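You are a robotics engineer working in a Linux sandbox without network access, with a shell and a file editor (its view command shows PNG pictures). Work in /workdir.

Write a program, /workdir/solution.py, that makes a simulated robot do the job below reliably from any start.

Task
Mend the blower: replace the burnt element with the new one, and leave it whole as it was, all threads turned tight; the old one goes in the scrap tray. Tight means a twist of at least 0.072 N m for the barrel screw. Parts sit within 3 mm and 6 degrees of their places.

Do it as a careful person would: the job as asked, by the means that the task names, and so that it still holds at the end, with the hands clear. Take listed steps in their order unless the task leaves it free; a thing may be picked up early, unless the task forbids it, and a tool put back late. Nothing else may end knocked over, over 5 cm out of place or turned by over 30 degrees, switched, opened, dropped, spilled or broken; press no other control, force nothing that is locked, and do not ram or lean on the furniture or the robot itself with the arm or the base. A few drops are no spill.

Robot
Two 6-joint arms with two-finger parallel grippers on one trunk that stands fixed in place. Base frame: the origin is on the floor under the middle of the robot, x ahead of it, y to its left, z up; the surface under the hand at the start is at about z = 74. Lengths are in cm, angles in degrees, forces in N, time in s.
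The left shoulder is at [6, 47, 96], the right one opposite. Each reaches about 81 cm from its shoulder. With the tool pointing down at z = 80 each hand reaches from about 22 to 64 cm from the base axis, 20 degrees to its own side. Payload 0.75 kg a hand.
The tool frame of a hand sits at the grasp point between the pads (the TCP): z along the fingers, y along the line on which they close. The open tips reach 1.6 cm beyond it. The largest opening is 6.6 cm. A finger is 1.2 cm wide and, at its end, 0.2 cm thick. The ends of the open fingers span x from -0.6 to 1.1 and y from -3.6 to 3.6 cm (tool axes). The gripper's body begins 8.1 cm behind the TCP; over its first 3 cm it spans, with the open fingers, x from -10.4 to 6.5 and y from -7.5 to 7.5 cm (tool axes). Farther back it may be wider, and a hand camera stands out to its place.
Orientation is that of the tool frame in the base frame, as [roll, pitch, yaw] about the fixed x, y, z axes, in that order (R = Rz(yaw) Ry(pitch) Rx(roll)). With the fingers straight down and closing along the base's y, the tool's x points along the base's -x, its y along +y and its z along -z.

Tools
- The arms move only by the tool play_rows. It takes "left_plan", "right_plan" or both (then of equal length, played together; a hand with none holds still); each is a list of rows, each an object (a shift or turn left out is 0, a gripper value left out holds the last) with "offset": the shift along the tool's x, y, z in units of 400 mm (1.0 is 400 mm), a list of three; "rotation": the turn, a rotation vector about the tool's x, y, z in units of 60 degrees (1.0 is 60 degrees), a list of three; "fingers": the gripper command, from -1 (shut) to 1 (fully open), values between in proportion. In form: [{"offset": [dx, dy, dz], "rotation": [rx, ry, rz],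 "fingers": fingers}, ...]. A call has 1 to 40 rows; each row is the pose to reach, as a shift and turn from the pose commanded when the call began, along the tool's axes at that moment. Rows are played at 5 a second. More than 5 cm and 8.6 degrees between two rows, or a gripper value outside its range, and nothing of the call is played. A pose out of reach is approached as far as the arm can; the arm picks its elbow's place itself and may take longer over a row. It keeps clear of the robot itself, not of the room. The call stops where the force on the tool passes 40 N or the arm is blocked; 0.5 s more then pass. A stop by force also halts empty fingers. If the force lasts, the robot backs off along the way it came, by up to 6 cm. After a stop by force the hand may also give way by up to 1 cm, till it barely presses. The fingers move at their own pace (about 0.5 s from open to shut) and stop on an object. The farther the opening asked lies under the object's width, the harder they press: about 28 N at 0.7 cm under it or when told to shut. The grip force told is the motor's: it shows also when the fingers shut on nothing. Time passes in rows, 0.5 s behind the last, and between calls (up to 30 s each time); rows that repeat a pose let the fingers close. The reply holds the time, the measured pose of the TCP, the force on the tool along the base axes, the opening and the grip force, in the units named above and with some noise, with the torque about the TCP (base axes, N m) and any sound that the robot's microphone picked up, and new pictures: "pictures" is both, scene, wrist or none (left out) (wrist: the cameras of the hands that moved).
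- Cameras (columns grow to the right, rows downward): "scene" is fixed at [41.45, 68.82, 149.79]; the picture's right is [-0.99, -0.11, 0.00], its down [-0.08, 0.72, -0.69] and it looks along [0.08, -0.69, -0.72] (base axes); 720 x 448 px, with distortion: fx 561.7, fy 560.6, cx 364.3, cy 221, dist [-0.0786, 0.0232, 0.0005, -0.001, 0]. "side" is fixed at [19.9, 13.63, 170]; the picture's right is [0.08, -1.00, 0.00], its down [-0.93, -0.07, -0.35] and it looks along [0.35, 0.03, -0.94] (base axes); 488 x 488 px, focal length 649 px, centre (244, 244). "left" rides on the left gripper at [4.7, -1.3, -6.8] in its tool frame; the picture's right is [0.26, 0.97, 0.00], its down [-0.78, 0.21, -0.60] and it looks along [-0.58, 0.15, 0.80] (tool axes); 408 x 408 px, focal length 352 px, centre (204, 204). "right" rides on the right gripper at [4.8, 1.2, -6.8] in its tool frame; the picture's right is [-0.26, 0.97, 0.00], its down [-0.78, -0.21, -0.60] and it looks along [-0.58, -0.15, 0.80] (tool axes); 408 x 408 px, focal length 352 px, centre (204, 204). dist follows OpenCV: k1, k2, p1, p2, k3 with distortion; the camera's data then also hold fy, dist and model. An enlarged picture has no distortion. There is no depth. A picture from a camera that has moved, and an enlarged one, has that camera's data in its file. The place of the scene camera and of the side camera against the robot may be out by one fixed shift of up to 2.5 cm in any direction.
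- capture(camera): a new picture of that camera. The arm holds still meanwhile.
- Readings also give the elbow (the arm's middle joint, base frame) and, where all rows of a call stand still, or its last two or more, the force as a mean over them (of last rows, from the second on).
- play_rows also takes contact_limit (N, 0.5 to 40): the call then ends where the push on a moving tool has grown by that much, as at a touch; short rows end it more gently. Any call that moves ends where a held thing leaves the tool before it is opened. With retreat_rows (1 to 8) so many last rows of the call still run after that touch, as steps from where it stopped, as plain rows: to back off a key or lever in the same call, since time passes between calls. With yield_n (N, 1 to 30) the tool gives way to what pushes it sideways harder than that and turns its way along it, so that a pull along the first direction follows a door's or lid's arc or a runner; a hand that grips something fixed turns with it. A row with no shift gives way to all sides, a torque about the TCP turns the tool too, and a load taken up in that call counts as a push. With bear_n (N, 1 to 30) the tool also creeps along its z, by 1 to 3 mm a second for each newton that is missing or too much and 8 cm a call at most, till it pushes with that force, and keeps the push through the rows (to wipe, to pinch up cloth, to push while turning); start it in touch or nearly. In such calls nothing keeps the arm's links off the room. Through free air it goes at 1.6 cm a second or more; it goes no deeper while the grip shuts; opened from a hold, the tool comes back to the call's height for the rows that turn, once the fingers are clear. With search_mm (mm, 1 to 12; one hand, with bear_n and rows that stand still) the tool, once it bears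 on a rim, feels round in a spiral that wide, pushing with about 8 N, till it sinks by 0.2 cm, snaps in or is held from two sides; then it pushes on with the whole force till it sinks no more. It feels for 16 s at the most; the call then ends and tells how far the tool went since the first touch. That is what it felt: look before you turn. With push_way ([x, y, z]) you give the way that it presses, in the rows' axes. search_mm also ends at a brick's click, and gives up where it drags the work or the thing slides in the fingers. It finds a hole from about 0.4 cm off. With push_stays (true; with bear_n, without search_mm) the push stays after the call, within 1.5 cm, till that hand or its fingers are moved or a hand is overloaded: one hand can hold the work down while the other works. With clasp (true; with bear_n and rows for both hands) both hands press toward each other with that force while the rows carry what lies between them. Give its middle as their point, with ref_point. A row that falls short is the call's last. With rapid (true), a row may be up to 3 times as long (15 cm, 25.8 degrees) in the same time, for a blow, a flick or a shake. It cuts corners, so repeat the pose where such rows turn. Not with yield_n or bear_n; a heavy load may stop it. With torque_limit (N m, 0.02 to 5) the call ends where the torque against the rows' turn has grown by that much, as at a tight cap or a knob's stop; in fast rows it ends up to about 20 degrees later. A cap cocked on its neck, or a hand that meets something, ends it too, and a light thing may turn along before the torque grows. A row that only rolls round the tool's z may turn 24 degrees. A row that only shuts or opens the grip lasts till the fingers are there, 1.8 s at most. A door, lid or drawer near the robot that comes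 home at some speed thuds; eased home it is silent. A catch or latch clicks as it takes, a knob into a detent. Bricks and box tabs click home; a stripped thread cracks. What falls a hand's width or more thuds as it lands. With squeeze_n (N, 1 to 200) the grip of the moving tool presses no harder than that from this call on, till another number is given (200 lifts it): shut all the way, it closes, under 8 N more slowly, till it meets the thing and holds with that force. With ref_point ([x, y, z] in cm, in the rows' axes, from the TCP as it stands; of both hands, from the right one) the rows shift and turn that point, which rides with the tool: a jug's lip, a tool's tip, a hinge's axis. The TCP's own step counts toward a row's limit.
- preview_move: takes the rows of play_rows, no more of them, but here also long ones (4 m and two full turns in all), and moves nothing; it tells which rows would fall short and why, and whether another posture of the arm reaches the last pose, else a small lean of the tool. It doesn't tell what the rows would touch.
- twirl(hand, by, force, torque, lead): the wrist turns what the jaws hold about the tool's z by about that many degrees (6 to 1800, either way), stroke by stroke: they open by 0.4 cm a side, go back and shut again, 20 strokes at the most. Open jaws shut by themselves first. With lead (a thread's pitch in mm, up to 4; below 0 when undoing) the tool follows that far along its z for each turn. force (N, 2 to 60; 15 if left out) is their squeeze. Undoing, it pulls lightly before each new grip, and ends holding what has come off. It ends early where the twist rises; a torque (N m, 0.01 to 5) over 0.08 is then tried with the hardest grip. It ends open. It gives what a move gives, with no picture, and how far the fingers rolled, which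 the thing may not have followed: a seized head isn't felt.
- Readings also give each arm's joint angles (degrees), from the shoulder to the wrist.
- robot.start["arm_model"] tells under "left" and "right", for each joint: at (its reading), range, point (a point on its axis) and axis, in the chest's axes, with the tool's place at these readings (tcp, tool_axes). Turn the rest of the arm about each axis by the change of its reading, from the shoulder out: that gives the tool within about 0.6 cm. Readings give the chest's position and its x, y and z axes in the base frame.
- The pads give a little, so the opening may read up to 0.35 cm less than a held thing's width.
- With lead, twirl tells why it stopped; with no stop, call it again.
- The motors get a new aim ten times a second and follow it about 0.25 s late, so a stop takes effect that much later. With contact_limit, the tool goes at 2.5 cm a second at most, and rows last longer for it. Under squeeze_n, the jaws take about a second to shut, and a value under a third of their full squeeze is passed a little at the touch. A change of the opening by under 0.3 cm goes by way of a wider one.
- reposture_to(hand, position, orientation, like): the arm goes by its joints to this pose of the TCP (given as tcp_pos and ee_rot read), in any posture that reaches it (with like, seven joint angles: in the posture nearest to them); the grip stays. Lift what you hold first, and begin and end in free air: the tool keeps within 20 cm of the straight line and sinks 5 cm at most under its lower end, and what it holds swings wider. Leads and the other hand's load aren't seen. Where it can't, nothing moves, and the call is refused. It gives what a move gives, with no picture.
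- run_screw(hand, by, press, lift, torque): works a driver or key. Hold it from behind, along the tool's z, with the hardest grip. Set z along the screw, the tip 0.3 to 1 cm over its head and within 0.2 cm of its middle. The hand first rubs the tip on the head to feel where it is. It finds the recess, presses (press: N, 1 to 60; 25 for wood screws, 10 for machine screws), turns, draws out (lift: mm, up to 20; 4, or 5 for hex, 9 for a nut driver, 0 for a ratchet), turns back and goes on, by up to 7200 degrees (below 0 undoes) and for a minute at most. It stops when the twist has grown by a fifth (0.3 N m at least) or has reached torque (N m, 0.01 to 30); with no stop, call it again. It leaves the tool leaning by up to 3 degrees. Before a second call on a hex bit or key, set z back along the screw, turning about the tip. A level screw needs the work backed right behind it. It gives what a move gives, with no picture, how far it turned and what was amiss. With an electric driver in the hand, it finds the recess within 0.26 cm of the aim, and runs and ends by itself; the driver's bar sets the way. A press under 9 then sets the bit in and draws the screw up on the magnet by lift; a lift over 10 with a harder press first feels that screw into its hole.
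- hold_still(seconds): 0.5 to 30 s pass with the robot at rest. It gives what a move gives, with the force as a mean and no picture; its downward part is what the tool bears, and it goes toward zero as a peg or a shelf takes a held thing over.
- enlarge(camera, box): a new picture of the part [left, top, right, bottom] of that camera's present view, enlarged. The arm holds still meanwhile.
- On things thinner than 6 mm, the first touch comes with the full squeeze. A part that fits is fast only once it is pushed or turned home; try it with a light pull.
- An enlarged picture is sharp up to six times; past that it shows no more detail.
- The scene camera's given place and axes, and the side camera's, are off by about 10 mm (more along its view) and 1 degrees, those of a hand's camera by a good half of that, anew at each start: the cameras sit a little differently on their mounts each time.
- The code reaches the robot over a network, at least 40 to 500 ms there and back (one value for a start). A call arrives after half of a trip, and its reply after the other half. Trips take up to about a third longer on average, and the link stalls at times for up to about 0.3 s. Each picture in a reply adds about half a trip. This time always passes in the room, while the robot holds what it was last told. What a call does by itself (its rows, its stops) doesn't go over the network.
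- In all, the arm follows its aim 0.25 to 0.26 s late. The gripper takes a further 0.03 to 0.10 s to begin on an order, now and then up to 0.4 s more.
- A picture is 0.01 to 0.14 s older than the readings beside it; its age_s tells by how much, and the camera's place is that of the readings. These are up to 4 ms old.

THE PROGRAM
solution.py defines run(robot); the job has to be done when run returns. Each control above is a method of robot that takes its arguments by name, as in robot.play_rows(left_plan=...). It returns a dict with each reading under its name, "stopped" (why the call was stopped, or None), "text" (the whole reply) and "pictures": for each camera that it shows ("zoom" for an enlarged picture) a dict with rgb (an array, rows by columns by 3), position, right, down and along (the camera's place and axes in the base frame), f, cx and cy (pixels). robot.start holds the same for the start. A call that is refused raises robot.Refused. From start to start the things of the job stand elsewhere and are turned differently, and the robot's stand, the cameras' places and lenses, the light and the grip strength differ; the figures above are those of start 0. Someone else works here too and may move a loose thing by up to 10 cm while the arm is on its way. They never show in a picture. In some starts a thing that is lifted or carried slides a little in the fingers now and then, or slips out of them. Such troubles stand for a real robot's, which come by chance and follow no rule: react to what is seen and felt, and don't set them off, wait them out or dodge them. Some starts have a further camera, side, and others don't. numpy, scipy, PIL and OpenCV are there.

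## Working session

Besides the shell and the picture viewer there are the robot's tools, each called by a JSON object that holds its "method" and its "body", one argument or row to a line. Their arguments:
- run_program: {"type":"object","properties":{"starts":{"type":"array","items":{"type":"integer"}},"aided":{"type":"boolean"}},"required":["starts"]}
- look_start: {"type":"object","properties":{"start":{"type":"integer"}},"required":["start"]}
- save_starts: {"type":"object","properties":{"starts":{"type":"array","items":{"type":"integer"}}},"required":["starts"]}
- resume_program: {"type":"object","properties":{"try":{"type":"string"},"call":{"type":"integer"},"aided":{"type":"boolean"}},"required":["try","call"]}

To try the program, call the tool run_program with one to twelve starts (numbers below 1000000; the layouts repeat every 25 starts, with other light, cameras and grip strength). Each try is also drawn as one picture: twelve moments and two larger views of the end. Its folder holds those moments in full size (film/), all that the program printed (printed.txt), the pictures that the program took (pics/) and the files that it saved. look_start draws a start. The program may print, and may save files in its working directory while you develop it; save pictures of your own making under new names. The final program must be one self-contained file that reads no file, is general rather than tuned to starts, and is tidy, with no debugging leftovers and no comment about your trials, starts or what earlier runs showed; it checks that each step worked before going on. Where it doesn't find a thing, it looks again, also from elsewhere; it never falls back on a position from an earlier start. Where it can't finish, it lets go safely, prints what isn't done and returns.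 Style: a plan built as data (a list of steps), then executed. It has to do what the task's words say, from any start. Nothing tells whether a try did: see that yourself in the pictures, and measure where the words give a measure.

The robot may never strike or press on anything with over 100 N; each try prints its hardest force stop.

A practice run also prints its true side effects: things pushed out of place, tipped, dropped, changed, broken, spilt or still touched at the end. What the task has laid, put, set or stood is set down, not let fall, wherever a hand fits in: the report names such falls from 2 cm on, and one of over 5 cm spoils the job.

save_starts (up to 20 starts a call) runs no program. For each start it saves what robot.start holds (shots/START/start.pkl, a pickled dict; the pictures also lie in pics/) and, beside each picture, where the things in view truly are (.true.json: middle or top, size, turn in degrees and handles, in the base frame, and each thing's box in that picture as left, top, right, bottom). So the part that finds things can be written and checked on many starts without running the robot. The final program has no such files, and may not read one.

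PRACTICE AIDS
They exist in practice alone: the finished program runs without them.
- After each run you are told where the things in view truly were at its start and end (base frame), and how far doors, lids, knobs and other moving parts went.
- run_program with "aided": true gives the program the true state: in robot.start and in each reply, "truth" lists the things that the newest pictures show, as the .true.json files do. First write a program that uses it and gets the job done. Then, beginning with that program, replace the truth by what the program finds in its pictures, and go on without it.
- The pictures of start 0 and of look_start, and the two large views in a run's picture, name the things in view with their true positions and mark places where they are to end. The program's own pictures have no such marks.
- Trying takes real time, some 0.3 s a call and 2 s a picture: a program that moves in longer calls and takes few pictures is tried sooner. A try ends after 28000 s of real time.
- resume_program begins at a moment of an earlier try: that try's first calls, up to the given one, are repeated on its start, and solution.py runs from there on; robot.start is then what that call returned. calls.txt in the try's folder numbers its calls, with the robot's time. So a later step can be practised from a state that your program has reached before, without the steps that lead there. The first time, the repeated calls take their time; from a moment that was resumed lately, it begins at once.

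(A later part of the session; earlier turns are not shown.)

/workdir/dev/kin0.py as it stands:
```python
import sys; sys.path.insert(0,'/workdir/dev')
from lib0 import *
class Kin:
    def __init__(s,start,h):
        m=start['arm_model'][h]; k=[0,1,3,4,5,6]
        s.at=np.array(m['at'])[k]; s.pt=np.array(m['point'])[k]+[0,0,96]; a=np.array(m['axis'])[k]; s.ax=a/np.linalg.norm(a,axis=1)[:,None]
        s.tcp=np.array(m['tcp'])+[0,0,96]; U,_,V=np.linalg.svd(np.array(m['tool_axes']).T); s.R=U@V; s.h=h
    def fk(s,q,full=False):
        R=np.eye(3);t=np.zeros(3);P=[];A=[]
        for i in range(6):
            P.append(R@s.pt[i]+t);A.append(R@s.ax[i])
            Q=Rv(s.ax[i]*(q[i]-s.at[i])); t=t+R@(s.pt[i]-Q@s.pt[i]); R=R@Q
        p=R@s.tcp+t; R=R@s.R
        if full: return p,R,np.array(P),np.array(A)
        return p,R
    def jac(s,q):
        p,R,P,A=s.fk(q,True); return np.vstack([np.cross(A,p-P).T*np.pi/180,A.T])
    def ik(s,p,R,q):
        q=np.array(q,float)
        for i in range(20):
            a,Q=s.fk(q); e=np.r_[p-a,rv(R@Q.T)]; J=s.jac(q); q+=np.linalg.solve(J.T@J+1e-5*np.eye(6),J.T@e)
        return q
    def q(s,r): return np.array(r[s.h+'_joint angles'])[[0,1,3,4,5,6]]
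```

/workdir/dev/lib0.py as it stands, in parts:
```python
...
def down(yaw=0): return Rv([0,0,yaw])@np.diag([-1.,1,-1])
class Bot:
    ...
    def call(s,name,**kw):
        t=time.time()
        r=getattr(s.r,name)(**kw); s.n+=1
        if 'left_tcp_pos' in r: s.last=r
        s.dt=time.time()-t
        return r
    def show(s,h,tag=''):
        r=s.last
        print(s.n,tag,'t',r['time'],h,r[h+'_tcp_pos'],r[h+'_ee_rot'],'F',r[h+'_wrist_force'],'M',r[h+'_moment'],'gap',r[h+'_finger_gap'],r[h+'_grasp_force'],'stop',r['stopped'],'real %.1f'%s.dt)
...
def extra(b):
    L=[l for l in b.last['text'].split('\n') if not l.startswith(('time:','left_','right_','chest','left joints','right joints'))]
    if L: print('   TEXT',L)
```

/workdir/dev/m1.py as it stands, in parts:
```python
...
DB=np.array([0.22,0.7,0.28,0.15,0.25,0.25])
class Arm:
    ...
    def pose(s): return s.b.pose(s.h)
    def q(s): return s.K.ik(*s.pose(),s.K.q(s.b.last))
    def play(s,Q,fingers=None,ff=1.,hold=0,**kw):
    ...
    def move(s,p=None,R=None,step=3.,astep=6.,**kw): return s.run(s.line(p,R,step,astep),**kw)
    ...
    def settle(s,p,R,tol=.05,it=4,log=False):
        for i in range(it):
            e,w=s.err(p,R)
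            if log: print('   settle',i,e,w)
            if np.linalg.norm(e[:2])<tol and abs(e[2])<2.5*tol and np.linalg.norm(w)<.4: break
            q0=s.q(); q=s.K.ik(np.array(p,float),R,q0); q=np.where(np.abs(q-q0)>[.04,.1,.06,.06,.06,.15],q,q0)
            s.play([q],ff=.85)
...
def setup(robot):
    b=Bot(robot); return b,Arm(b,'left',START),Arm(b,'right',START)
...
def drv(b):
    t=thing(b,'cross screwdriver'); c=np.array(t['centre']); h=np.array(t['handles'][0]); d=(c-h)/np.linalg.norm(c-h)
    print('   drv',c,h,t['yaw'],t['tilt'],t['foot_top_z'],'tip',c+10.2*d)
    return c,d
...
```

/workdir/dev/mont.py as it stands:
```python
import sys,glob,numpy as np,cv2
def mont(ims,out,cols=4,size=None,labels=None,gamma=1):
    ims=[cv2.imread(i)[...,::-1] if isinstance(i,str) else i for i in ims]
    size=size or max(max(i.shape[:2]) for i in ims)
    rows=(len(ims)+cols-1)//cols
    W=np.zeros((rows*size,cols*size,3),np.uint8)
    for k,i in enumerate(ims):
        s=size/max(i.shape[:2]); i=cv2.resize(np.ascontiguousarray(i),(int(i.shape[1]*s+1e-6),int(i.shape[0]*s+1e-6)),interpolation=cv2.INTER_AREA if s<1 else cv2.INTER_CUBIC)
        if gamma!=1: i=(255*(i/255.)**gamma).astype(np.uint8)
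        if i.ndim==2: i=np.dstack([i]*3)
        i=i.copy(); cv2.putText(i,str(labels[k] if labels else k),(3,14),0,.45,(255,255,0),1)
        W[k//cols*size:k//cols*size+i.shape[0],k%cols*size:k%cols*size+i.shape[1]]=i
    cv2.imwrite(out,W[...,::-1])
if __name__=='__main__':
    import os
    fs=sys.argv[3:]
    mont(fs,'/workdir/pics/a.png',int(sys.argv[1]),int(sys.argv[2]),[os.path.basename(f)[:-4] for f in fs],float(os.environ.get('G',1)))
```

View /workdir/pics/a.png

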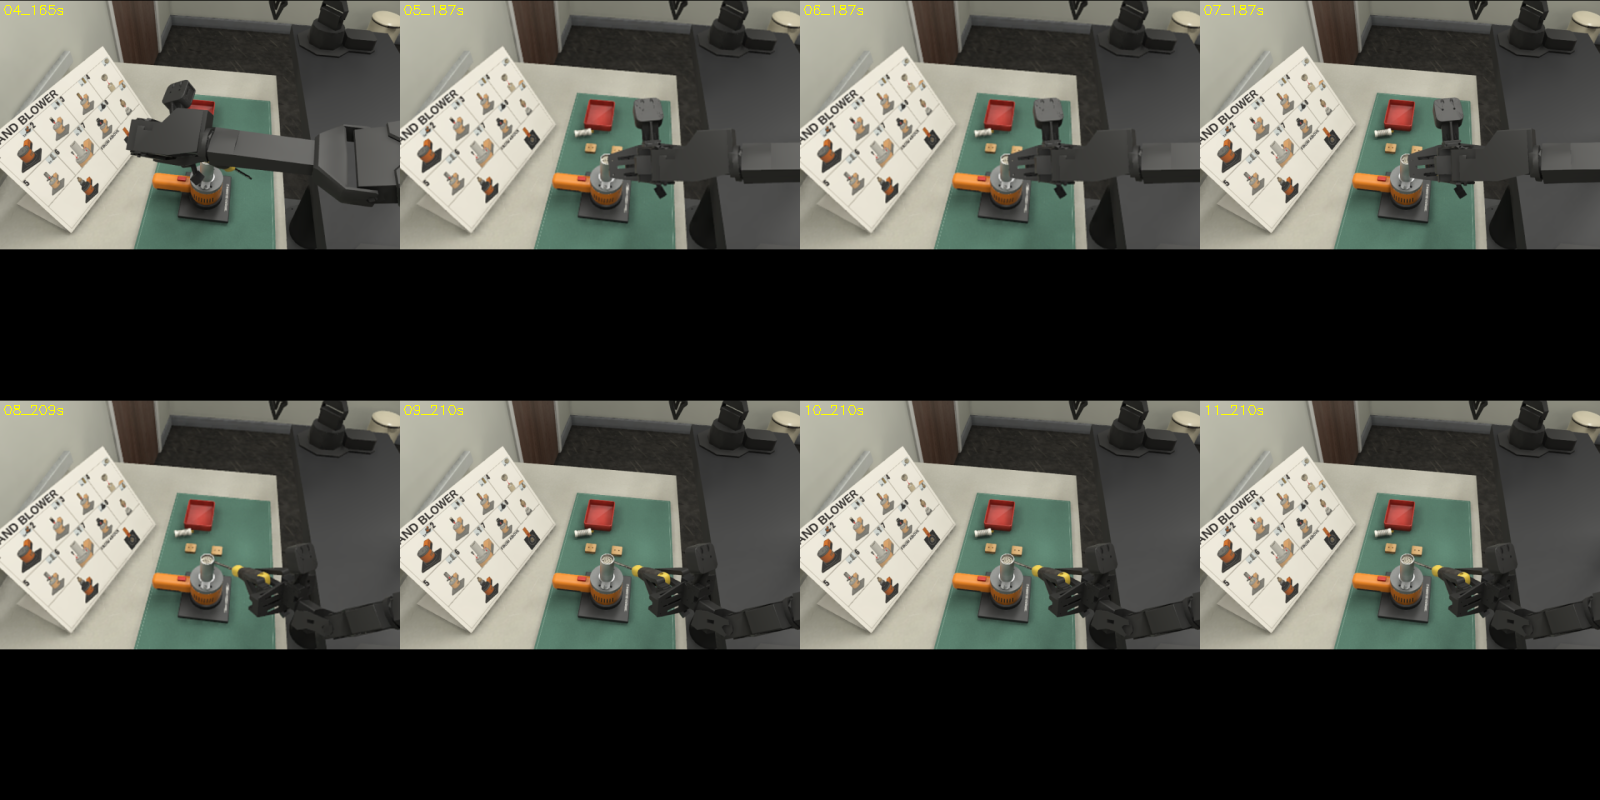

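```bash
cd /workdir; cat >> dev/m1.py <<'EOF'
def screws(b):
    print('      screws',[(t['centre'],t['yaw'],t['tilt']) for t in b.last.get('truth',[]) if t['name']=='barrel screw'])
def spin(A,tip,ax,ang,dz=0,step=7.,base=None):
    """joint path turning the tool about the line through tool point tip along tool vector ax"""
    p0,R0=base or A.pose(); P=p0+R0@tip; a=R0@ax; n=int(max(1,np.ceil(abs(ang)/step))); Q=[]; q=A.q()
    for i in range(1,n+1):
        R=Rv(a*ang*i/n)@R0; q=A.K.ik(P+a*dz*i/n-R@tip,R,q); Q.append(q)
    return Q
EOF
cat > solution.py <<'EOF'
import sys,os; sys.path.insert(0,'/workdir/dev')
from m1 import *
def run(robot):
    b,L,R=setup(robot)
    p,G=L.pose()
    tip=np.array([1.55,-.88,16.3]); ax=np.array([.043,-.05,1]); ax/=np.linalg.norm(ax)
    L.settle(p+[-.08,-.08,0],G); b.call('enlarge',camera='left',box=[160,0,240,80])
    p,G=L.pose()
    for i in range(1,9):
        L.move(p+G@ax*.25*i,G,pictures='wrist'); b.show('left'); drv(b)
        if i%2==0: b.call('enlarge',camera='left',box=[160,0,240,80])
EOF
```

```text
(no output)
```

{"method": "resume_program", "body": {
  "try": "runs/019_start0",
  "call": 105,
  "aided": true
}}

```text
start 0: the program ran to its end; ended at 148 s after 17 calls; force stops 1, the hardest at 40 N; side effects: bl driver is still touched; picture: runs/020_start0/film.png
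truly, at the start (base frame, cm): steel barrel middle [45.5, 24.0, 88.1], turned -90.0 degrees; heat guard middle [45.5, 24.0, 87.3], turned -90.0 degrees; new element middle [54.9, 2.4, 76.1], turned -71.0 degrees; nozzle middle [45.5, 24.0, 93.5], turned -90.0 degrees; scrap tray top [51.0, -6.0, 75.3], turned -90.0 degrees; cross screwdriver middle [34.0, 0.0, 76.4], turned 90.0 degrees; hand blower middle [49.2, 24.0, 79.8], turned -90.0 degrees; blower kit board middle [44.0, 24.0, 74.9], turned -90.0 degrees; scrap tray middle [51.0, -6.0, 76.3], turned -90.0 degrees
truly, at the end (base frame, cm): ceramic diffuser middle [45.5, 24.0, 90.4], turned -90.0 degrees; steel barrel middle [45.5, 24.0, 88.1], turned -90.0 degrees; new element middle [54.9, 2.4, 76.1], turned -71.0 degrees; barrel screw middle [45.5, 27.1, 84.4], turned -97.0 degrees; barrel screw middle [45.5, 20.9, 84.4], turned -90.0 degrees; nozzle middle [52.9, 45.4, 77.1], turned -90.0 degrees; scrap tray top [51.0, -6.0, 75.3], turned -90.0 degrees; cross screwdriver middle [45.4, 27.2, 95.4], turned 20.0 degrees; hand blower middle [49.2, 24.0, 79.8], turned -90.0 degrees; blower kit board middle [44.0, 24.0, 74.9], turned -90.0 degrees; blower leaflet middle [80.6, 15.7, 87.3], turned -108.0 degrees; scrap tray middle [51.0, -6.0, 76.3], turned -90.0 degrees
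6  t 141.5 left [46.08, 27.67, 101.81] [176.3, 0.6, -179.5] F [3.2, -1.7, 3.5] M [0.03, 0.34, -0.02] gap 3.22 28.1 stop None real 0.8
   drv [45.6 27.3 95.6] [ 45.2  27.3 101.2] -1.0 87 [85.3, 105.9] tip [46.33 27.3  85.43]
7  t 142.3 left [46.06, 27.75, 101.62] [176.3, 0.4, 179.9] F [5.1, -3.0, 7.1] M [0.2, 0.31, 0.03] gap 3.22 28.4 stop None real 1.0
   drv [45.6 27.4 95.4] [ 45.2  27.4 101.1] -1.0 87 [85.2, 105.7] tip [46.31 27.4  85.23]
9  t 143.2 left [46.19, 27.75, 101.62] [176.4, 0.7, 180.0] F [7.9, -3.7, 11.7] M [0.21, 0.38, -0.05] gap 3.22 28.3 stop None real 1.3
   drv [45.6 27.4 95.4] [ 45.3  27.4 101.1] -1.0 87 [85.2, 105.7] tip [46.14 27.4  85.21]
10  t 144.1 left [46.03, 27.83, 101.64] [176.6, 1.3, -179.5] F [7.2, -4.0, 16.5] M [0.08, 0.33, -0.03] gap 3.22 28.1 stop None real 1.4
   drv [45.5 27.4 95.4] [ 45.2  27.5 101.1] -4.0 87 [85.1, 105.7] tip [46.04 27.22 85.22]
12  t 145.0 left [46.02, 27.84, 101.65] [176.6, 1.3, -179.4] F [-4.2, 3.3, 17.1] M [0.17, -0.16, 0.01] gap 3.22 27.8 stop None real 1.3
   drv [45.5 27.4 95.4] [ 45.2  27.5 101.1] -4.0 87 [85.1, 105.7] tip [46.04 27.22 85.22]
13  t 145.8 left [46.22, 27.69, 101.6] [177.0, 1.9, -179.5] F [2.3, 0.2, 29.2] M [0.11, 0.09, -0.01] gap 3.2 28.0 stop None real 1.4
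   drv [45.7 27.3 95.4] [ 45.4  27.3 101.1] 7.0 87 [85.1, 105.7] tip [46.24 27.3  85.21]
15  t 146.7 left [45.76, 27.49, 100.97] [176.9, 0.7, -179.9] F [0.1, 0.2, 32.1] M [-0.01, 0.23, 0.09] gap 3.07 28.5 stop None real 1.3
   drv [45.3 27.2 95.4] [ 44.8  27.1 101.1] 11.0 86 [85.1, 105.8] tip [46.19 27.38 85.24]
16  t 147.9 left [45.86, 27.39, 100.54] [176.8, 1.1, -179.8] F [-2.6, 1.9, -2.5] M [-0.19, -0.22, 0.01] gap 2.96 28.3 stop stopped in row 1 (left hand): the force on the tool passed its limit at 40 N (the readings are from after the stop); the commanded pose is now the measured one real 1.7
   drv [45.4 27.1 95.4] [ 45.   27.  101.1] 20.0 87 [85.1, 105.8] tip [46.11 27.28 85.23]
```

```bash
cd /workdir; P=$(ls -d runs/*|tail -1)/pics; python3 dev/mont.py 5 320 $(ls $P/*zoom.png| tail -5)
```

```text
(no output)
```

View /workdir/pics/a.png

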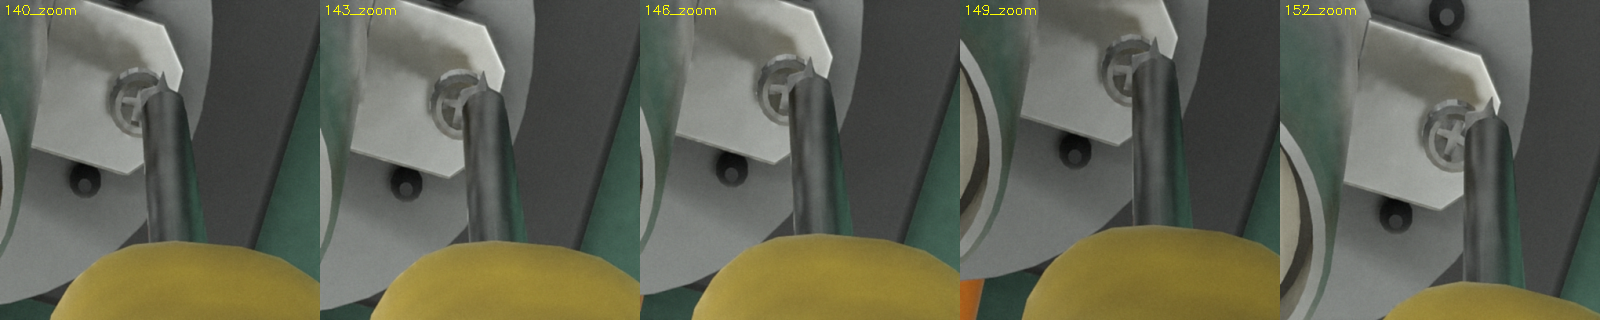

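```bash
cd /workdir; cat > solution.py <<'EOF'
import sys,os; sys.path.insert(0,'/workdir/dev')
from m1 import *
def run(robot):
    b,L,R=setup(robot); out=open('log.txt','w')
    for A,P,G in ((L,[38,22,104],down(0)),(L,[45,8,101],down(0)),(R,[32,-15,95],down(0))):
        A.move(A.pose()[0]*[1,1,0]+[0,0,108]) ; A.move(np.array(P)+[0,0,2],G)
        qs=A.K.ik(np.array(P,float),G,A.q()); up=A.K.ik(np.array(P)+[0,0,1.5],G,qs)-qs
        print('pose',P,qs,up,file=out)
        for mode in (0,1):
            dl=np.where(np.abs(up)>.05,np.sign(up),1)*np.maximum(np.abs(up),[1,2,1,1,1,1])
            bias=-np.sign(dl)*DB
            cmd=A.q()+A.lead
            for it in range(6):
                p0,R0=A.K.fk(cmd); c=qs+bias
                fr=[1.,1,.6,.3,0] if mode==0 else [1,1,.75,.5,.3,.15,.05,0]
                rows=[]
                for f in fr:
                    p,Rr=A.K.fk(c+f*(dl+np.sign(dl)*DB)); rows.append(dict(offset=(R0.T@(p-p0)/40).tolist(),rotation=(rv(R0.T@Rr)/60).tolist()))
                b.call('play_rows',**{A.h+'_plan':rows}); cmd=c
                q=A.q(); p,Rr=A.pose(); tip=p+Rr[:,2]*15-(np.array(P)+G[:,2]*15)
                b.call('hold_still',seconds=1); q2=A.q()
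                print(mode,it,'err',q-qs,'lead',c-q,'tip',tip,'creep',q2-q,file=out)
                bias=bias-(q2-qs)*(1 if it==0 else .6)
            A.lead=cmd-A.q()
        A.move(np.array(P)+[-5,5*np.sign(P[1]),6])
EOF
```

```text
(no output)
```

{"method": "run_program", "body": {
  "starts": [1,4],
  "aided": true
}}

```text
start 1: the program ran to its end; ended at 137 s after 81 calls; force stops 0; side effects: none; picture: runs/021_start1/film.png
truly, at the start (base frame, cm): ceramic diffuser middle [50.5, 19.0, 90.4], turned -90.0 degrees; steel barrel middle [50.5, 19.0, 88.1], turned -90.0 degrees; heat guard middle [50.5, 19.0, 87.3], turned -90.0 degrees; new element middle [45.4, 9.4, 76.0], turned 97.0 degrees; nozzle middle [50.5, 19.0, 93.5], turned -90.0 degrees; scrap tray top [56.0, -11.0, 75.3], turned -90.0 degrees; cross screwdriver middle [39.0, -5.0, 76.4], turned 90.0 degrees; hand blower middle [54.3, 19.0, 79.8], turned -90.0 degrees; blower kit board middle [49.0, 19.0, 74.9], turned -90.0 degrees; scrap tray middle [56.0, -11.0, 76.3], turned -90.0 degrees
truly, at the end (base frame, cm): ceramic diffuser middle [50.5, 19.0, 90.4], turned -90.0 degrees; steel barrel middle [50.5, 19.0, 88.1], turned -90.0 degrees; heat guard middle [50.5, 19.0, 87.3], turned -90.0 degrees; new element middle [45.4, 9.4, 76.0], turned 97.0 degrees; nozzle middle [50.5, 19.0, 93.5], turned -90.0 degrees; scrap tray top [56.0, -11.0, 75.3], turned -90.0 degrees; cross screwdriver middle [39.0, -5.0, 76.4], turned 90.0 degrees; hand blower middle [54.3, 19.0, 79.8], turned -90.0 degrees; blower kit board middle [49.0, 19.0, 74.9], turned -90.0 degrees; scrap tray middle [56.0, -11.0, 76.3], turned -90.0 degrees

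start 4: the program ran to its end; ended at 145 s after 81 calls; force stops 0; side effects: none; picture: runs/021_start4/film.png
truly, at the start (base frame, cm): steel barrel middle [40.5, 14.0, 88.1], turned -90.0 degrees; heat guard middle [40.5, 14.0, 87.3], turned -90.0 degrees; new element middle [43.0, -1.7, 76.0], turned 32.0 degrees; nozzle middle [40.5, 14.0, 93.5], turned -90.0 degrees; scrap tray top [44.7, -11.0, 75.3], turned 3.0 degrees; cross screwdriver middle [29.0, -10.0, 76.4], turned 90.0 degrees; scrap tray middle [44.7, -11.0, 76.3], turned 3.0 degrees; hand blower middle [44.2, 14.0, 79.8], turned -90.0 degrees; blower kit board middle [39.0, 14.0, 74.9], turned -90.0 degrees
truly, at the end (base frame, cm): steel barrel middle [40.5, 14.0, 88.1], turned -90.0 degrees; heat guard middle [40.5, 14.0, 87.3], turned -90.0 degrees; new element middle [43.0, -1.7, 76.0], turned 32.0 degrees; nozzle middle [40.5, 14.0, 93.5], turned -90.0 degrees; scrap tray top [44.7, -11.0, 75.3], turned 3.0 degrees; cross screwdriver middle [29.0, -10.0, 76.4], turned 90.0 degrees; hand blower middle [44.2, 14.0, 79.8], turned -90.0 degrees; scrap tray middle [44.7, -11.0, 76.3], turned 3.0 degrees; blower kit board middle [39.0, 14.0, 74.9], turned -90.0 degrees; blower leaflet middle [74.1, 6.1, 87.3], turned -106.0 degrees
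```

```bash
cd /workdir; for d in $(ls -d runs/*|tail -2); do cat $d/log.txt; done | sed 's/  */ /g' | cut -c1-170
```

```text
pose [38, 22, 104] [37.99 9.09 82.25 0.03 88.69 37.95] [ 0. 0. -2.87 0. 2.87 0. ]
0 0 err [-0.43 -0.22 0.01 0.11 -0.13 -0.13] lead [ 0.21 -0.48 0.27 -0.26 -0.12 -0.12] tip [0.22 0.12 0.15] creep [-0.01 -0.04 0.07 0. -0.03 -0.01]
0 1 err [-0.11 -0.22 0.14 0.1 -0.12 -0.32] lead [ 0.33 -0.23 0.06 -0.36 0.04 0.21] tip [0.03 0.01 0.08] creep [-0.01 -0.04 0.07 0. -0.03 -0.11]
0 2 err [-0.1 0.13 -0.4 0.02 0.13 0.1 ] lead [ 0.4 -0.41 0.47 -0.34 -0.12 0.05] tip [ 0.16 -0.05 0.12] creep [-0.02 -0.02 0.03 0. -0.01 -0.02]
0 3 err [ 0.07 0.05 0.04 -0.08 -0.03 0.07] lead [ 0.3 -0.4 0.25 -0.25 -0.03 0.03] tip [-0.01 0.01 -0.06] creep [-0.01 -0.04 0.07 -0. -0.03 -0.01]
0 4 err [ 0.16 0.04 -0.33 -0.24 0.47 0.06] lead [ 0.18 -0.4 0.55 -0.05 -0.49 0.01] tip [-0.05 0.08 0.14] creep [-0. -0.03 0.06 -0. -0.03 -0. ]
0 5 err [-0.13 -0.01 -0.08 0.14 0.11 0.17] lead [ 0.37 -0.36 0.47 -0.28 -0.4 -0.13] tip [-0.01 0.01 0.05] creep [ 0.01 -0.11 0.13 -0.06 -0.1 -0.09]
1 0 err [-0.73 -0.51 0.24 0.13 -0.22 -0.53] lead [ 0.51 -0.19 0.04 -0.28 -0.03 0.28] tip [0.3 0.32 0.23] creep [-0. -0.03 0.04 0. -0.01 -0. ]
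1 1 err [ 0.04 0.2 -0.37 -0.14 0.15 0.14] lead [ 0.47 -0.37 0.37 -0.14 -0.17 0.14] tip [ 0.13 -0.02 0.05] creep [-0. -0.03 0.04 -0. -0.01 -0. ]
1 2 err [ 0.13 0.07 0.02 0.08 -0.15 0.13] lead [ 0.36 -0.34 0.18 -0.28 0.05 0.07] tip [-0.03 -0.16 -0.06] creep [-0. -0.03 0.04 0. -0.01 -0. ]
1 3 err [ 0.09 0.21 -0.16 0.04 0.18 -0.01] lead [ 0.32 -0.5 0.33 -0.29 -0.19 0.13] tip [-0.08 -0.05 -0.06] creep [ 0.01 -0.08 0.03 -0.06 -0.03 0.01]
1 4 err [-0.02 0.05 -0.06 -0.14 -0. -0.11] lead [ 0.37 -0.42 0.31 -0.1 -0.09 0.24] tip [0.09 0.06 0. ] creep [-0.01 -0.04 0.04 -0. 0. -0.01]
1 5 err [ 0. -0.02 0.07 0.08 -0.11 0. ] lead [ 0.36 -0.36 0.19 -0.23 0.01 0.2 ] tip [-0.01 -0.06 -0.02] creep [-0. -0.03 0.02 0. 0.01 -0. ]
pose [45, 8, 101] [ 45. 52.44 15.21 0.04 112.39 44.96] [ 0. 7.18 -17.07 0. 9.89 0.01]
0 0 err [-0.19 0.82 -4.38 -0. 1.86 0.1 ] lead [-0.03 -1.52 4.66 -0.15 -2.11 -0.35] tip [ 0.47 -0.2 1.33] creep [-0.02 -1.26 2.59 0. -1.33 -0.02]
0 1 err [ 0.01 -0.12 0.55 0.15 -0.14 0.16] lead [-0.02 -0.14 1.53 -0.3 -0.64 -0.49] tip [-0.15 0.02 -0.15] creep [-0.04 -0.03 0.26 0.08 -0.16 -0.01]
0 2 err [ 0.18 1.75 -3.98 -0.31 2.09 -0.15] lead [-0.16 -1.92 5.57 0.02 -2.69 -0.26] tip [ 0.02 -0.01 0.23] creep [-0.01 0.04 -0.01 0. -0.03 -0.01]
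0 3 err [-0.13 0.71 -1.19 0.15 0.9 -0.17] lead [ 0.05 -1.95 5.17 -0.25 -2.74 -0.14] tip [-0.1 0.16 -0.11] creep [-0.03 -0.33 0.65 0.08 -0.4 0. ]
0 4 err [-0.14 -0.31 2.98 -0.08 -1.47 -0.08] lead [ 0.15 -1.16 1.32 -0.16 -0.67 -0.14] tip [-0.09 0.35 -1.15] creep [ 0.03 0.06 0.69 -0.07 -0.68 0.01]
0 5 err [ 0.05 -0.84 -0.4 -0.08 0.32 0.01] lead [ 0.03 -0.49 2.5 -0.07 -1.18 -0.19] tip [ 0.07 -0.08 1. ] creep [-0.01 -0.2 3.35 -0.15 -1.88 -0.06]
1 0 err [-0.2 0.86 -4.91 0.08 2.13 -0.08] lead [-0.02 -1.56 5.19 -0.23 -2.38 -0.17] tip [ 0.46 -0.26 1.54] creep [ 0. -2.09 4.57 -0. -2.2 -0. ]
1 1 err [ 0.04 0.32 -0.79 -0.08 0.25 0.01] lead [-0.06 0.2 1.41 -0.15 -0.44 -0.18] tip [ 0.08 -0.08 0.07] creep [-0.04 0.77 -1.39 -0. 0.76 -0.04]
1 2 err [ 0.07 -0.04 0.37 -0. 0.23 -0.03] lead [-0.1 -0.09 1.55 -0.18 -1.03 -0.13] tip [-0.25 0.15 -0.14] creep [-0.04 -0.23 0.45 0.08 -0.29 -0.01]
1 3 err [-0.11 0.36 -0.44 0.23 0.01 0.17] lead [ 0.07 -0.33 1.87 -0.46 -0.77 -0.3 ] tip [ 0.06 -0.09 -0.13] creep [-0.01 0.21 -0.42 0. 0.21 -0.01]
1 4 err [ 0.09 0.49 -1.26 -0.31 0.77 0.17] lead [-0.06 -0.8 3.21 -0.06 -1.67 -0.4 ] tip [0.03 0.09 0.14] creep [-0.01 0.22 -0.39 -0. 0.17 -0.02]
1 5 err [-0.03 0.46 -1.18 0.08 0.65 -0.1 ] lead [ 0.01 -1.19 4.12 -0.26 -2.11 -0.23] tip [-0.01 -0.02 0.13] creep [-0.01 -0.18 0.43 -0. -0.25 -0.01]
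pose [32, -15, 95] [50.89 13.07 94.19 0.04 72.77 50.84] [ 0. -0.78 -1.87 -0. 2.65 0. ]
0 0 err [-0.09 -0.45 0.86 0.11 -0.85 -0.42] lead [-0.13 1.15 -0.58 -0.26 0.6 0.17] tip [-0.01 -0.02 -0.11] creep [ 0. 0.1 0.05 -0.22 -0.07 0.07]
0 1 err [ 0.1 0.13 0.06 0.21 -0.28 0.14] lead [-0.23 0.92 -0.7 -0.25 0.94 -0.03] tip [-0.1 0.19 -0.12] creep [-0.05 0.01 0.08 0.08 -0.03 -0.08]
0 2 err [ 0.35 -0.41 0.39 -0.1 -0.18 0.38] lead [-0.51 1.37 -1.11 -0.12 1.03 -0.31] tip [-0.2 0.07 0.1 ] creep [ 0.01 0.05 0.03 -0.07 -0. 0.03]
0 3 err [-0.17 0.13 -0.2 0.16 0.2 -0.22] lead [-0.21 1.05 -0.77 -0.28 0.76 0.04] tip [ 0.02 -0.02 0.01] creep [-0.03 0.03 0.22 0. -0.25 -0.03]
0 4 err [ 0.12 0.18 -0.46 -0.15 0.29 0.46] lead [-0.38 0.9 -0.52 -0.07 0.69 -0.49] tip [0.08 0.09 0.1 ] creep [-0.01 -0.01 0.12 -0. -0.11 -0.01]
0 5 err [-0. -0.15 -0.11 -0.1 0.05 0.13] lead [-0.33 1.13 -0.67 -0.03 0.82 -0.43] tip [0.1 0.04 0.16] creep [ 0.03 0.04 0.09 -0.07 -0.05 0.05]
1 0 err [ 0.14 -0.52 1.14 0.07 -1.35 0.12] lead [-0.36 1.22 -0.86 -0.22 1.1 -0.37] tip [-0.06 0.16 -0.2 ] creep [-0.01 0.07 -0.02 0.02 0.09 -0.02]
1 1 err [-0.12 0.32 -0.48 -0.07 0.24 -0.2 ] lead [-0.23 0.83 -0.36 -0.17 0.77 -0.15] tip [0.18 0.02 0.01] creep [-0.04 -0.01 0.09 -0. -0.08 -0.04]
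1 2 err [ 0.07 -0. 0.18 -0. -0.18 -0.23] lead [-0.33 0.96 -0.79 -0.2 1.09 0.02] tip [-0.06 0.01 -0.09] creep [ 0.01 0.14 -0. -0.05 0.08 0.12]
1 3 err [ 0.02 -0.26 -0.12 -0.02 0.24 0.12] lead [-0.32 1.14 -0.6 -0.15 0.73 -0.27] tip [0.01 0.02 0.25] creep [ 0.02 0.04 0.05 -0.07 -0.01 0.04]
1 4 err [-0.05 -0.04 -0.02 -0. 0.06 -0.05] lead [-0.28 1.05 -0.65 -0.12 0.77 -0.2 ] tip [ 0.02 -0.03 0.04] creep [-0.01 0. 0.06 0. -0.06 -0.01]
1 5 err [-0.03 0.21 -0.31 -0. 0.09 -0.03] lead [-0.27 0.82 -0.39 -0.12 0.73 -0.18] tip [0.09 0.08 0. ] creep [-0.03 0.07 0.04 -0.05 0.11 0.09]
pose [38, 22, 104] [37.99 9.09 82.25 0.03 88.69 37.95] [ 0. 0. -2.87 0. 2.87 0. ]
0 0 err [-0.07 0.24 -0.88 0.16 0.52 -0.17] lead [-0.15 -0.94 1.16 -0.31 -0.77 -0.08] tip [ 0.13 -0.16 0.29] creep [-0.05 -0.16 0.13 0.08 -0.04 -0.05]
0 1 err [-0.04 -0.04 0.23 0. -0.19 0.26] lead [-0.06 -0.74 0.8 -0.39 -0.54 -0.29] tip [ 0. 0.04 -0.09] creep [-0.01 -0.04 0.05 -0. -0.01 -0.01]
0 2 err [ 0.08 -0.24 0.57 -0.22 -0.29 -0.21] lead [-0.15 -0.5 0.28 -0.17 -0.32 0.03] tip [-0.07 0.15 -0.13] creep [-0.01 -0.04 0.09 -0. -0.05 -0.01]
0 3 err [-0.27 0.07 -0. 0.1 -0.27 -0.27] lead [ 0.16 -0.64 0.46 -0.35 -0.13 0.23] tip [ 0.21 0.01 -0.05] creep [ 0.03 -0.11 0.06 -0.2 -0.04 0.04]
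0 4 err [ 0.1 0.42 -0.42 0.11 0.3 -0.01] lead [-0.07 -0.97 0.85 -0.3 -0.51 0.1 ] tip [-0.06 -0.12 -0.08] creep [-0.01 -0.04 0.04 -0. 0. -0.01]
0 5 err [ 0.16 0.24 -0.2 0.02 -0.19 0.36] lead [-0.18 -1.02 0.85 -0.27 -0.21 -0.25] tip [ 0.09 -0.23 -0.07] creep [ 0.01 -0.08 0.11 -0.06 -0.11 0.01]
1 0 err [-0.1 -0.11 -0.18 0.25 -0.04 -0.11] lead [-0.12 -0.59 0.46 -0.4 -0.21 -0.14] tip [ 0.07 -0.15 0.17] creep [-0.01 -0.04 0.09 0. -0.05 -0.01]
1 1 err [-0.08 0.23 -0.25 -0.02 0.16 -0.28] lead [-0.02 -0.78 0.62 -0.39 -0.32 0.15] tip [ 0.06 0.04 -0.03] creep [-0. -0.03 0.02 -0. 0.01 -0. ]
1 2 err [ 0.11 0.01 -0.1 -0.02 0.24 0.11] lead [-0.16 -0.68 0.61 -0.38 -0.5 -0.07] tip [-0.11 -0. 0.05] creep [ 0.02 -0.09 0.11 -0.06 -0.09 0.02]
1 3 err [ 0.03 0.07 0.02 -0.14 -0.11 0.03] lead [-0.16 -0.69 0.48 -0.21 -0.24 -0.06] tip [ 0.08 0.03 -0.06] creep [-0.01 -0.04 0.05 -0. -0.01 -0.01]
1 4 err [-0.12 -0.22 0.38 -0.04 -0.37 -0.22] lead [-0.02 -0.41 0.08 -0.22 0.1 0.17] tip [ 0.08 0.07 -0.04] creep [-0.02 -0.02 0.03 -0. -0.01 0.08]
1 5 err [-0.18 0.03 -0.04 0.28 0.05 -0.28] lead [ 0.12 -0.52 0.25 -0.52 -0.09 0.32] tip [-0.03 -0.03 0. ] creep [-0.06 -0.07 0.07 0.08 -0.07 -0.06]
pose [45, 8, 101] [ 45. 52.44 15.21 0.04 112.39 44.96] [ 0. 7.18 -17.07 0. 9.89 0.01]
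0 0 err [-0.3 0.85 -3.07 0. 1.37 -0.2 ] lead [ 0.08 -1.55 3.35 -0.15 -1.62 -0.05] tip [0.4 0.01 0.67] creep [-0.01 0.19 0.52 -0. -0.71 -0.01]
0 1 err [ 0.05 -1.71 2.25 -0. -0.96 0.35] lead [ 0.04 -0.03 0.58 -0.15 0.05 -0.39] tip [-0.07 0. 0.55] creep [-0.01 -0.08 0.21 0. -0.14 -0.01]
0 2 err [ 0.09 -0.81 -0.47 0. 0.29 -0.12] lead [-0.03 0.15 1.82 -0.15 -0.55 -0.13] tip [ 0.04 -0.16 1.01] creep [ 0.02 0.45 -0.81 -0.08 0.43 -0.01]
0 3 err [-0.13 0.87 -2.25 0.23 1.45 -0.13] lead [ 0.13 -1.31 4.37 -0.34 -2.14 -0.04] tip [-0.09 0.08 0.25] creep [ 0.01 0.15 -0.01 0. -0.42 0.01]
0 4 err [-0.12 -0.56 0.12 0.08 -0.05 -0.09] lead [ 0.19 -0.5 3.36 -0.32 -1.25 0. ] tip [ 0.11 -0. 0.48] creep [-0.01 -0.26 1.2 0.07 -0.3 0.02]
0 5 err [-0.04 -0.7 1.28 -0.23 -0.94 -0.03] lead [ 0.19 0.13 1.41 -0.11 -0.16 -0.02] tip [0.23 0. 0.05] creep [-0. -0.19 0.35 0. -0.16 0. ]
1 0 err [-0.21 2.55 -5.83 -0.08 2.08 -0.05] lead [-0.01 -3.25 6.11 -0.07 -2.33 -0.2 ] tip [ 0.61 -0.26 0.34] creep [-0.01 -0.81 1.89 0. -0.8 -0.1 ]
1 1 err [-0.14 -0.04 -1.31 0.39 0.71 0.02] lead [ 0.13 -2.4 5.53 -0.46 -2.24 -0.12] tip [ 0.01 -0.13 0.67] creep [ 0.01 0.93 -1.69 -0.15 0.9 -0.04]
1 2 err [ 0.03 -1.04 3.4 0.08 -1.58 0.15] lead [ 0.04 -1.94 2.63 -0.29 -0.92 -0.23] tip [-0.25 0.15 -0.65] creep [-0.05 -0.4 0.56 0. -0.3 0.05]
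1 3 err [ 0.05 -1.39 0.65 0. -0.11 -0.05] lead [ 0.03 -0.72 2.99 -0.26 -1.26 -0.15] tip [-0.01 -0.06 1.02] creep [-0.01 0.09 -0.09 0. 0. -0.01]
1 4 err [ 0.06 -1.14 4.2 -0.08 -2.42 -0.17] lead [ 0. -0.19 -0.89 -0.18 1.11 0.01] tip [-0.07 0.06 -0.95] creep [-0.01 -0.13 0.24 -0. -0.1 -0.01]
1 5 err [-0.1 2.65 -5.63 -0.16 2.56 0.04] lead [ 0.13 -3.21 6.29 -0.06 -2.35 -0.09] tip [ 0.28 -0.03 0.15] creep [-0.02 -2.16 4.59 0. -2. -0.01]
pose [32, -15, 95] [50.89 13.07 94.19 0.04 72.77 50.84] [ 0. -0.78 -1.87 -0. 2.65 0. ]
0 0 err [ 0.07 -0.19 0.56 -0.02 -0.51 0.18] lead [-0.29 0.89 -0.28 -0.13 0.26 -0.43] tip [-0.07 -0.02 -0.14] creep [-0. 0.02 0.07 -0.07 -0.01 0.02]
0 1 err [-0.07 -0.35 0.2 -0.01 0.01 -0.16] lead [-0.22 1.22 -0.55 -0.05 0.26 -0.28] tip [ 0.01 -0.08 0.15] creep [ 0.02 0.04 0.19 -0.07 -0.15 0.04]
0 2 err [-0.02 -0.29 0.04 0.18 -0.12 0.23] lead [-0.24 1.35 -0.62 -0.2 0.48 -0.59] tip [0.01 0.15 0.19] creep [-0.05 0.03 0.09 0.02 0.02 -0.15]
0 3 err [ 0. 0.06 -0.08 -0.07 0.1 0.12] lead [-0.22 1.16 -0.58 -0.07 0.31 -0.53] tip [ 0.02 -0.04 0. ] creep [ 0.02 0.17 -0.01 0.02 -0.02 0.02]
0 4 err [-0.01 -0.36 0.43 0.13 -0.23 0.05] lead [-0.22 1.43 -1.04 -0.24 0.6 -0.54] tip [-0.11 -0.03 0.04] creep [-0.02 -0.04 0.14 0. -0.1 -0.02]
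0 5 err [-0. -0.14 -0.08 -0.23 0.17 -0.03] lead [-0.21 1.45 -0.87 0.04 0.4 -0.47] tip [ 0.1 -0.09 0.14] creep [-0.01 0.05 0.05 -0.07 -0.02 0.01]
1 0 err [-0.06 -0.4 1.12 -0.15 -0.7 0.09] lead [-0.16 1.1 -0.84 -0. 0.45 -0.34] tip [-0.1 -0.33 -0.27] creep [-0.01 0. 0.06 -0. -0.06 -0.01]
1 1 err [ 0.26 -0.29 0.1 0.18 -0.18 0.1 ] lead [-0.41 1.39 -0.99 -0.18 0.69 -0.44] tip [-0.15 0.27 0.16] creep [-0.02 -0.01 0.09 -0. -0.08 0.08]
1 2 err [-0.12 -0.17 0.03 0.2 -0.09 -0.38] lead [-0.18 1.45 -1.03 -0.31 0.76 -0.06] tip [0.03 0.08 0.11] creep [-0.06 0.03 0.03 0.08 -0. -0.08]
1 3 err [-0.03 0. 0.06 0. -0.06 0.17] lead [-0.17 1.36 -1.1 -0.28 0.78 -0.34] tip [ 0.01 -0.02 -0.03] creep [ 0. 0.05 -0.01 -0.07 0.04 -0.08]
1 4 err [ 0.05 0.02 -0.1 0.05 -0.13 0.04] lead [-0.23 1.31 -0.97 -0.29 0.87 -0.26] tip [0.05 0.16 0.04] creep [-0.04 0.02 0.05 0.08 -0.01 -0.07]
1 5 err [ 0.01 -0.05 -0. -0.08 -0.01 0.33] lead [-0.19 1.36 -1.03 -0.24 0.82 -0.53] tip [ 0.05 -0.01 0.04] creep [-0.01 0.07 -0.02 0.02 0.09 -0.02]
```

```bash
cd /workdir; cat >> dev/m1.py <<'EOF'
def aim(A,tip,P,G,tol=.07,it=8,log=True):
    for i in range(it):
        p,R=A.pose(); e=P-(p+R@tip)
        if np.linalg.norm(e[:2])<tol and abs(e[2])<.2: break
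        w=rv(G@R.T); Gi=G if np.linalg.norm(w)>.7 else R
        q0=A.q(); q=A.K.ik(P-Gi@tip,Gi,q0); q=np.where(np.abs(q-q0)>.05,q,q0)
        A.play([q],ff=.7)
    if log: print('   aim',i,e)
def tipat(A,tip): p,R=A.pose(); return p+R@tip
EOF
cat > solution.py <<'EOF'
import sys,os; sys.path.insert(0,'/workdir/dev')
from m1 import *
def run(robot):
    b,L,R=setup(robot)
    p,G=L.pose()
    tip=np.array([1.55,-.88,16.3]); ax=np.array([.043,-.05,1]); ax/=np.linalg.norm(ax)
    S=np.array([46.08,27.67,101.81])+Rm([176.3,.6,-179.5])@tip-[-.56,.235,.17]
    aim(L,tip,S+[0,0,.4],G); b.call('enlarge',camera='left',box=[160,0,240,80])
    p,G=L.pose()
    L.move(S-[0,0,.6]-G@tip,G,step=.25,pictures='wrist'); b.show('left'); drv(b); print(tipat(L,tip)-S); extra(b)
    b.call('enlarge',camera='left',box=[160,0,240,80])
    for k in range(3):
        L.run(spin(L,tip,ax,-45),pictures='wrist'); b.show('left'); screws(b);drv(b); print(tipat(L,tip)-S); extra(b)
        b.call('enlarge',camera='left',box=[160,0,240,80])
EOF
```

```text
(no output)
```

{"method": "resume_program", "body": {
  "try": "runs/019_start0",
  "call": 105,
  "aided": true
}}

```text
start 0: the program ran to its end; ended at 147 s after 11 calls; force stops 0; side effects: bl driver is still touched; picture: runs/022_start0/film.png
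truly, at the start (base frame, cm): steel barrel middle [45.5, 24.0, 88.1], turned -90.0 degrees; heat guard middle [45.5, 24.0, 87.3], turned -90.0 degrees; new element middle [54.9, 2.4, 76.1], turned -71.0 degrees; nozzle middle [45.5, 24.0, 93.5], turned -90.0 degrees; scrap tray top [51.0, -6.0, 75.3], turned -90.0 degrees; cross screwdriver middle [34.0, 0.0, 76.4], turned 90.0 degrees; hand blower middle [49.2, 24.0, 79.8], turned -90.0 degrees; blower kit board middle [44.0, 24.0, 74.9], turned -90.0 degrees; scrap tray middle [51.0, -6.0, 76.3], turned -90.0 degrees
truly, at the end (base frame, cm): ceramic diffuser middle [45.5, 24.0, 90.4], turned -90.0 degrees; steel barrel middle [45.5, 24.0, 88.1], turned -90.0 degrees; heat guard middle [44.3, 56.2, 77.8], turned -91.0 degrees; new element middle [54.9, 2.4, 76.1], turned -71.0 degrees; barrel screw middle [45.5, 27.1, 84.4], turned -90.0 degrees; barrel screw middle [45.5, 20.9, 84.4], turned -90.0 degrees; burnt element middle [45.5, 24.0, 86.6], turned -90.0 degrees; scrap tray top [51.0, -6.0, 75.3], turned -90.0 degrees; cross screwdriver middle [45.6, 27.5, 95.0], turned 125.0 degrees; hand blower middle [49.2, 24.0, 79.8], turned -90.0 degrees; blower kit board middle [44.0, 24.0, 74.9], turned -90.0 degrees; blower leaflet middle [80.6, 15.7, 87.3], turned -108.0 degrees; scrap tray middle [51.0, -6.0, 76.3], turned -90.0 degrees
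   aim 2 [-0.03  0.06 -0.17]
4  t 140.7 left [46.72, 27.51, 101.27] [176.9, 1.4, -179.6] F [11.3, -6.1, 2.6] M [0.2, 0.25, -0.02] gap 3.22 28.0 stop None real 1.9
   drv [46.4 27.1 95.1] [ 45.9  27.2 100.7] -9.0 86 [84.8, 105.4] tip [47.31 26.92 84.94]
[ 0.31 -0.09 -0.39]
6  t 142.9 left [46.34, 28.13, 101.26] [176.6, 1.9, -134.6] F [-10.2, 4.7, -2.8] M [-0.05, -0.28, -0.05] gap 3.22 28.1 stop None real 3.9
      screws [([45.5, 27.1, 84.4], -90.0, 0), ([45.5, 20.9, 84.4], -90.0, 0)]
   drv [46.1 27.4 95. ] [ 45.7  27.2 100.7] 22.0 86 [84.7, 105.4] tip [46.81 27.76 84.83]
[ 0.31 -0.12 -0.41]
8  t 145.0 left [45.86, 28.44, 101.27] [176.2, 2.5, -89.7] F [12.8, -5.2, 2.0] M [-0.01, -0.33, -0.02] gap 3.22 27.8 stop None real 5.3
      screws [([45.5, 27.1, 84.4], -90.0, 0), ([45.5, 20.9, 84.4], -90.0, 0)]
   drv [45.9 27.7 95. ] [ 45.8  27.4 100.7] 70.0 87 [84.7, 105.3] tip [46.08 28.24 84.82]
[ 0.4   0.01 -0.41]
10  t 147.2 left [45.29, 28.16, 101.24] [176.8, 3.0, -44.7] F [12.9, -5.6, 1.5] M [0.23, 0.18, -0.02] gap 3.22 28.4 stop None real 5.1
      screws [([45.5, 27.1, 84.4], -90.0, 0), ([45.5, 20.9, 84.4], -90.0, 0)]
   drv [45.6 27.5 95. ] [ 45.8  27.3 100.7] 125.0 88 [84.8, 105.3] tip [45.24 27.86 84.81]
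[ 0.5   0.05 -0.44]
```

```bash
cd /workdir; P=$(ls -d runs/*|tail -1)/pics; python3 dev/mont.py 5 320 $(ls $P/*zoom.png| tail -5)
```

```text
(no output)
```

View /workdir/pics/a.png

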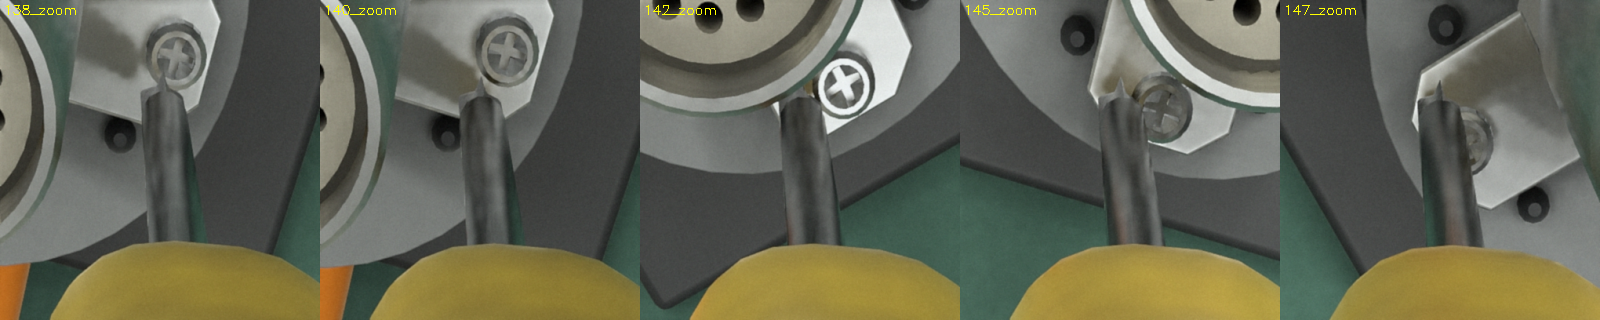

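```bash
cd /workdir; cat > dev/q1.py <<'EOF'
import sys; sys.path.insert(0,'/workdir/dev')
from m1 import *
def ringfind(rgb,rad,guess,win):
    g=cv2.GaussianBlur(np.log(rgb.astype(np.float32).mean(2)+15),(0,0),1.6)
    gx=cv2.Sobel(g,cv2.CV_32F,1,0)/8; gy=cv2.Sobel(g,cv2.CV_32F,0,1)/8; m=np.hypot(gx,gy); k=1/(m+.012)
    best=None; H,W=g.shape; P=200
    gx=np.pad(gx*k,P); gy=np.pad(gy*k,P); S=np.zeros((H,W),np.float32)
    for r in (rad,rad*.78):
      for a in np.arange(0,6.28,.13):
        dx,dy=int(round(r*np.cos(a))),int(round(r*np.sin(a)))
        u=gx[P+dy:P+dy+H,P+dx:P+dx+W]; v=gy[P+dy:P+dy+H,P+dx:P+dx+W]
        S+=np.abs(u*np.cos(a)+v*np.sin(a))-np.abs(-u*np.sin(a)+v*np.cos(a))
    yy,xx=np.mgrid[:H,:W]; S[np.hypot(xx-guess[0],yy-guess[1])>win]=-99
    S=cv2.GaussianBlur(S,(0,0),1); y,x=np.unravel_index(S.argmax(),S.shape); return np.array([x,y]),S.max()
if __name__=='__main__':
    from mont import mont
    O=[]
    for f in sys.argv[1:]:
        im=cv2.imread(f)[...,::-1].copy(); c,s=ringfind(im,33,(208,92),90); print(c,s); cv2.circle(im,tuple(map(int,c)),33,(255,0,0),1); cv2.circle(im,(208,92),2,(255,255,0),-1);O.append(im[:220,90:310])
    mont(O,'/workdir/pics/a.png',6,260)
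EOF
python3 dev/q1.py runs/022*/pics/*zoom.png runs/020*/pics/*zoom.png
```

```text
[184  89] 28.810574
[224  74] 54.324055
[238  66] 52.150696
[260 110] 69.10258
[151  44] 50.06882
[213  31] 47.25457
[184  89] 28.612682
[178 136] 25.129076
[205 142] 21.128181
[174 114] 21.164953
[194 158] 25.10403
[215  22] 29.18478
```

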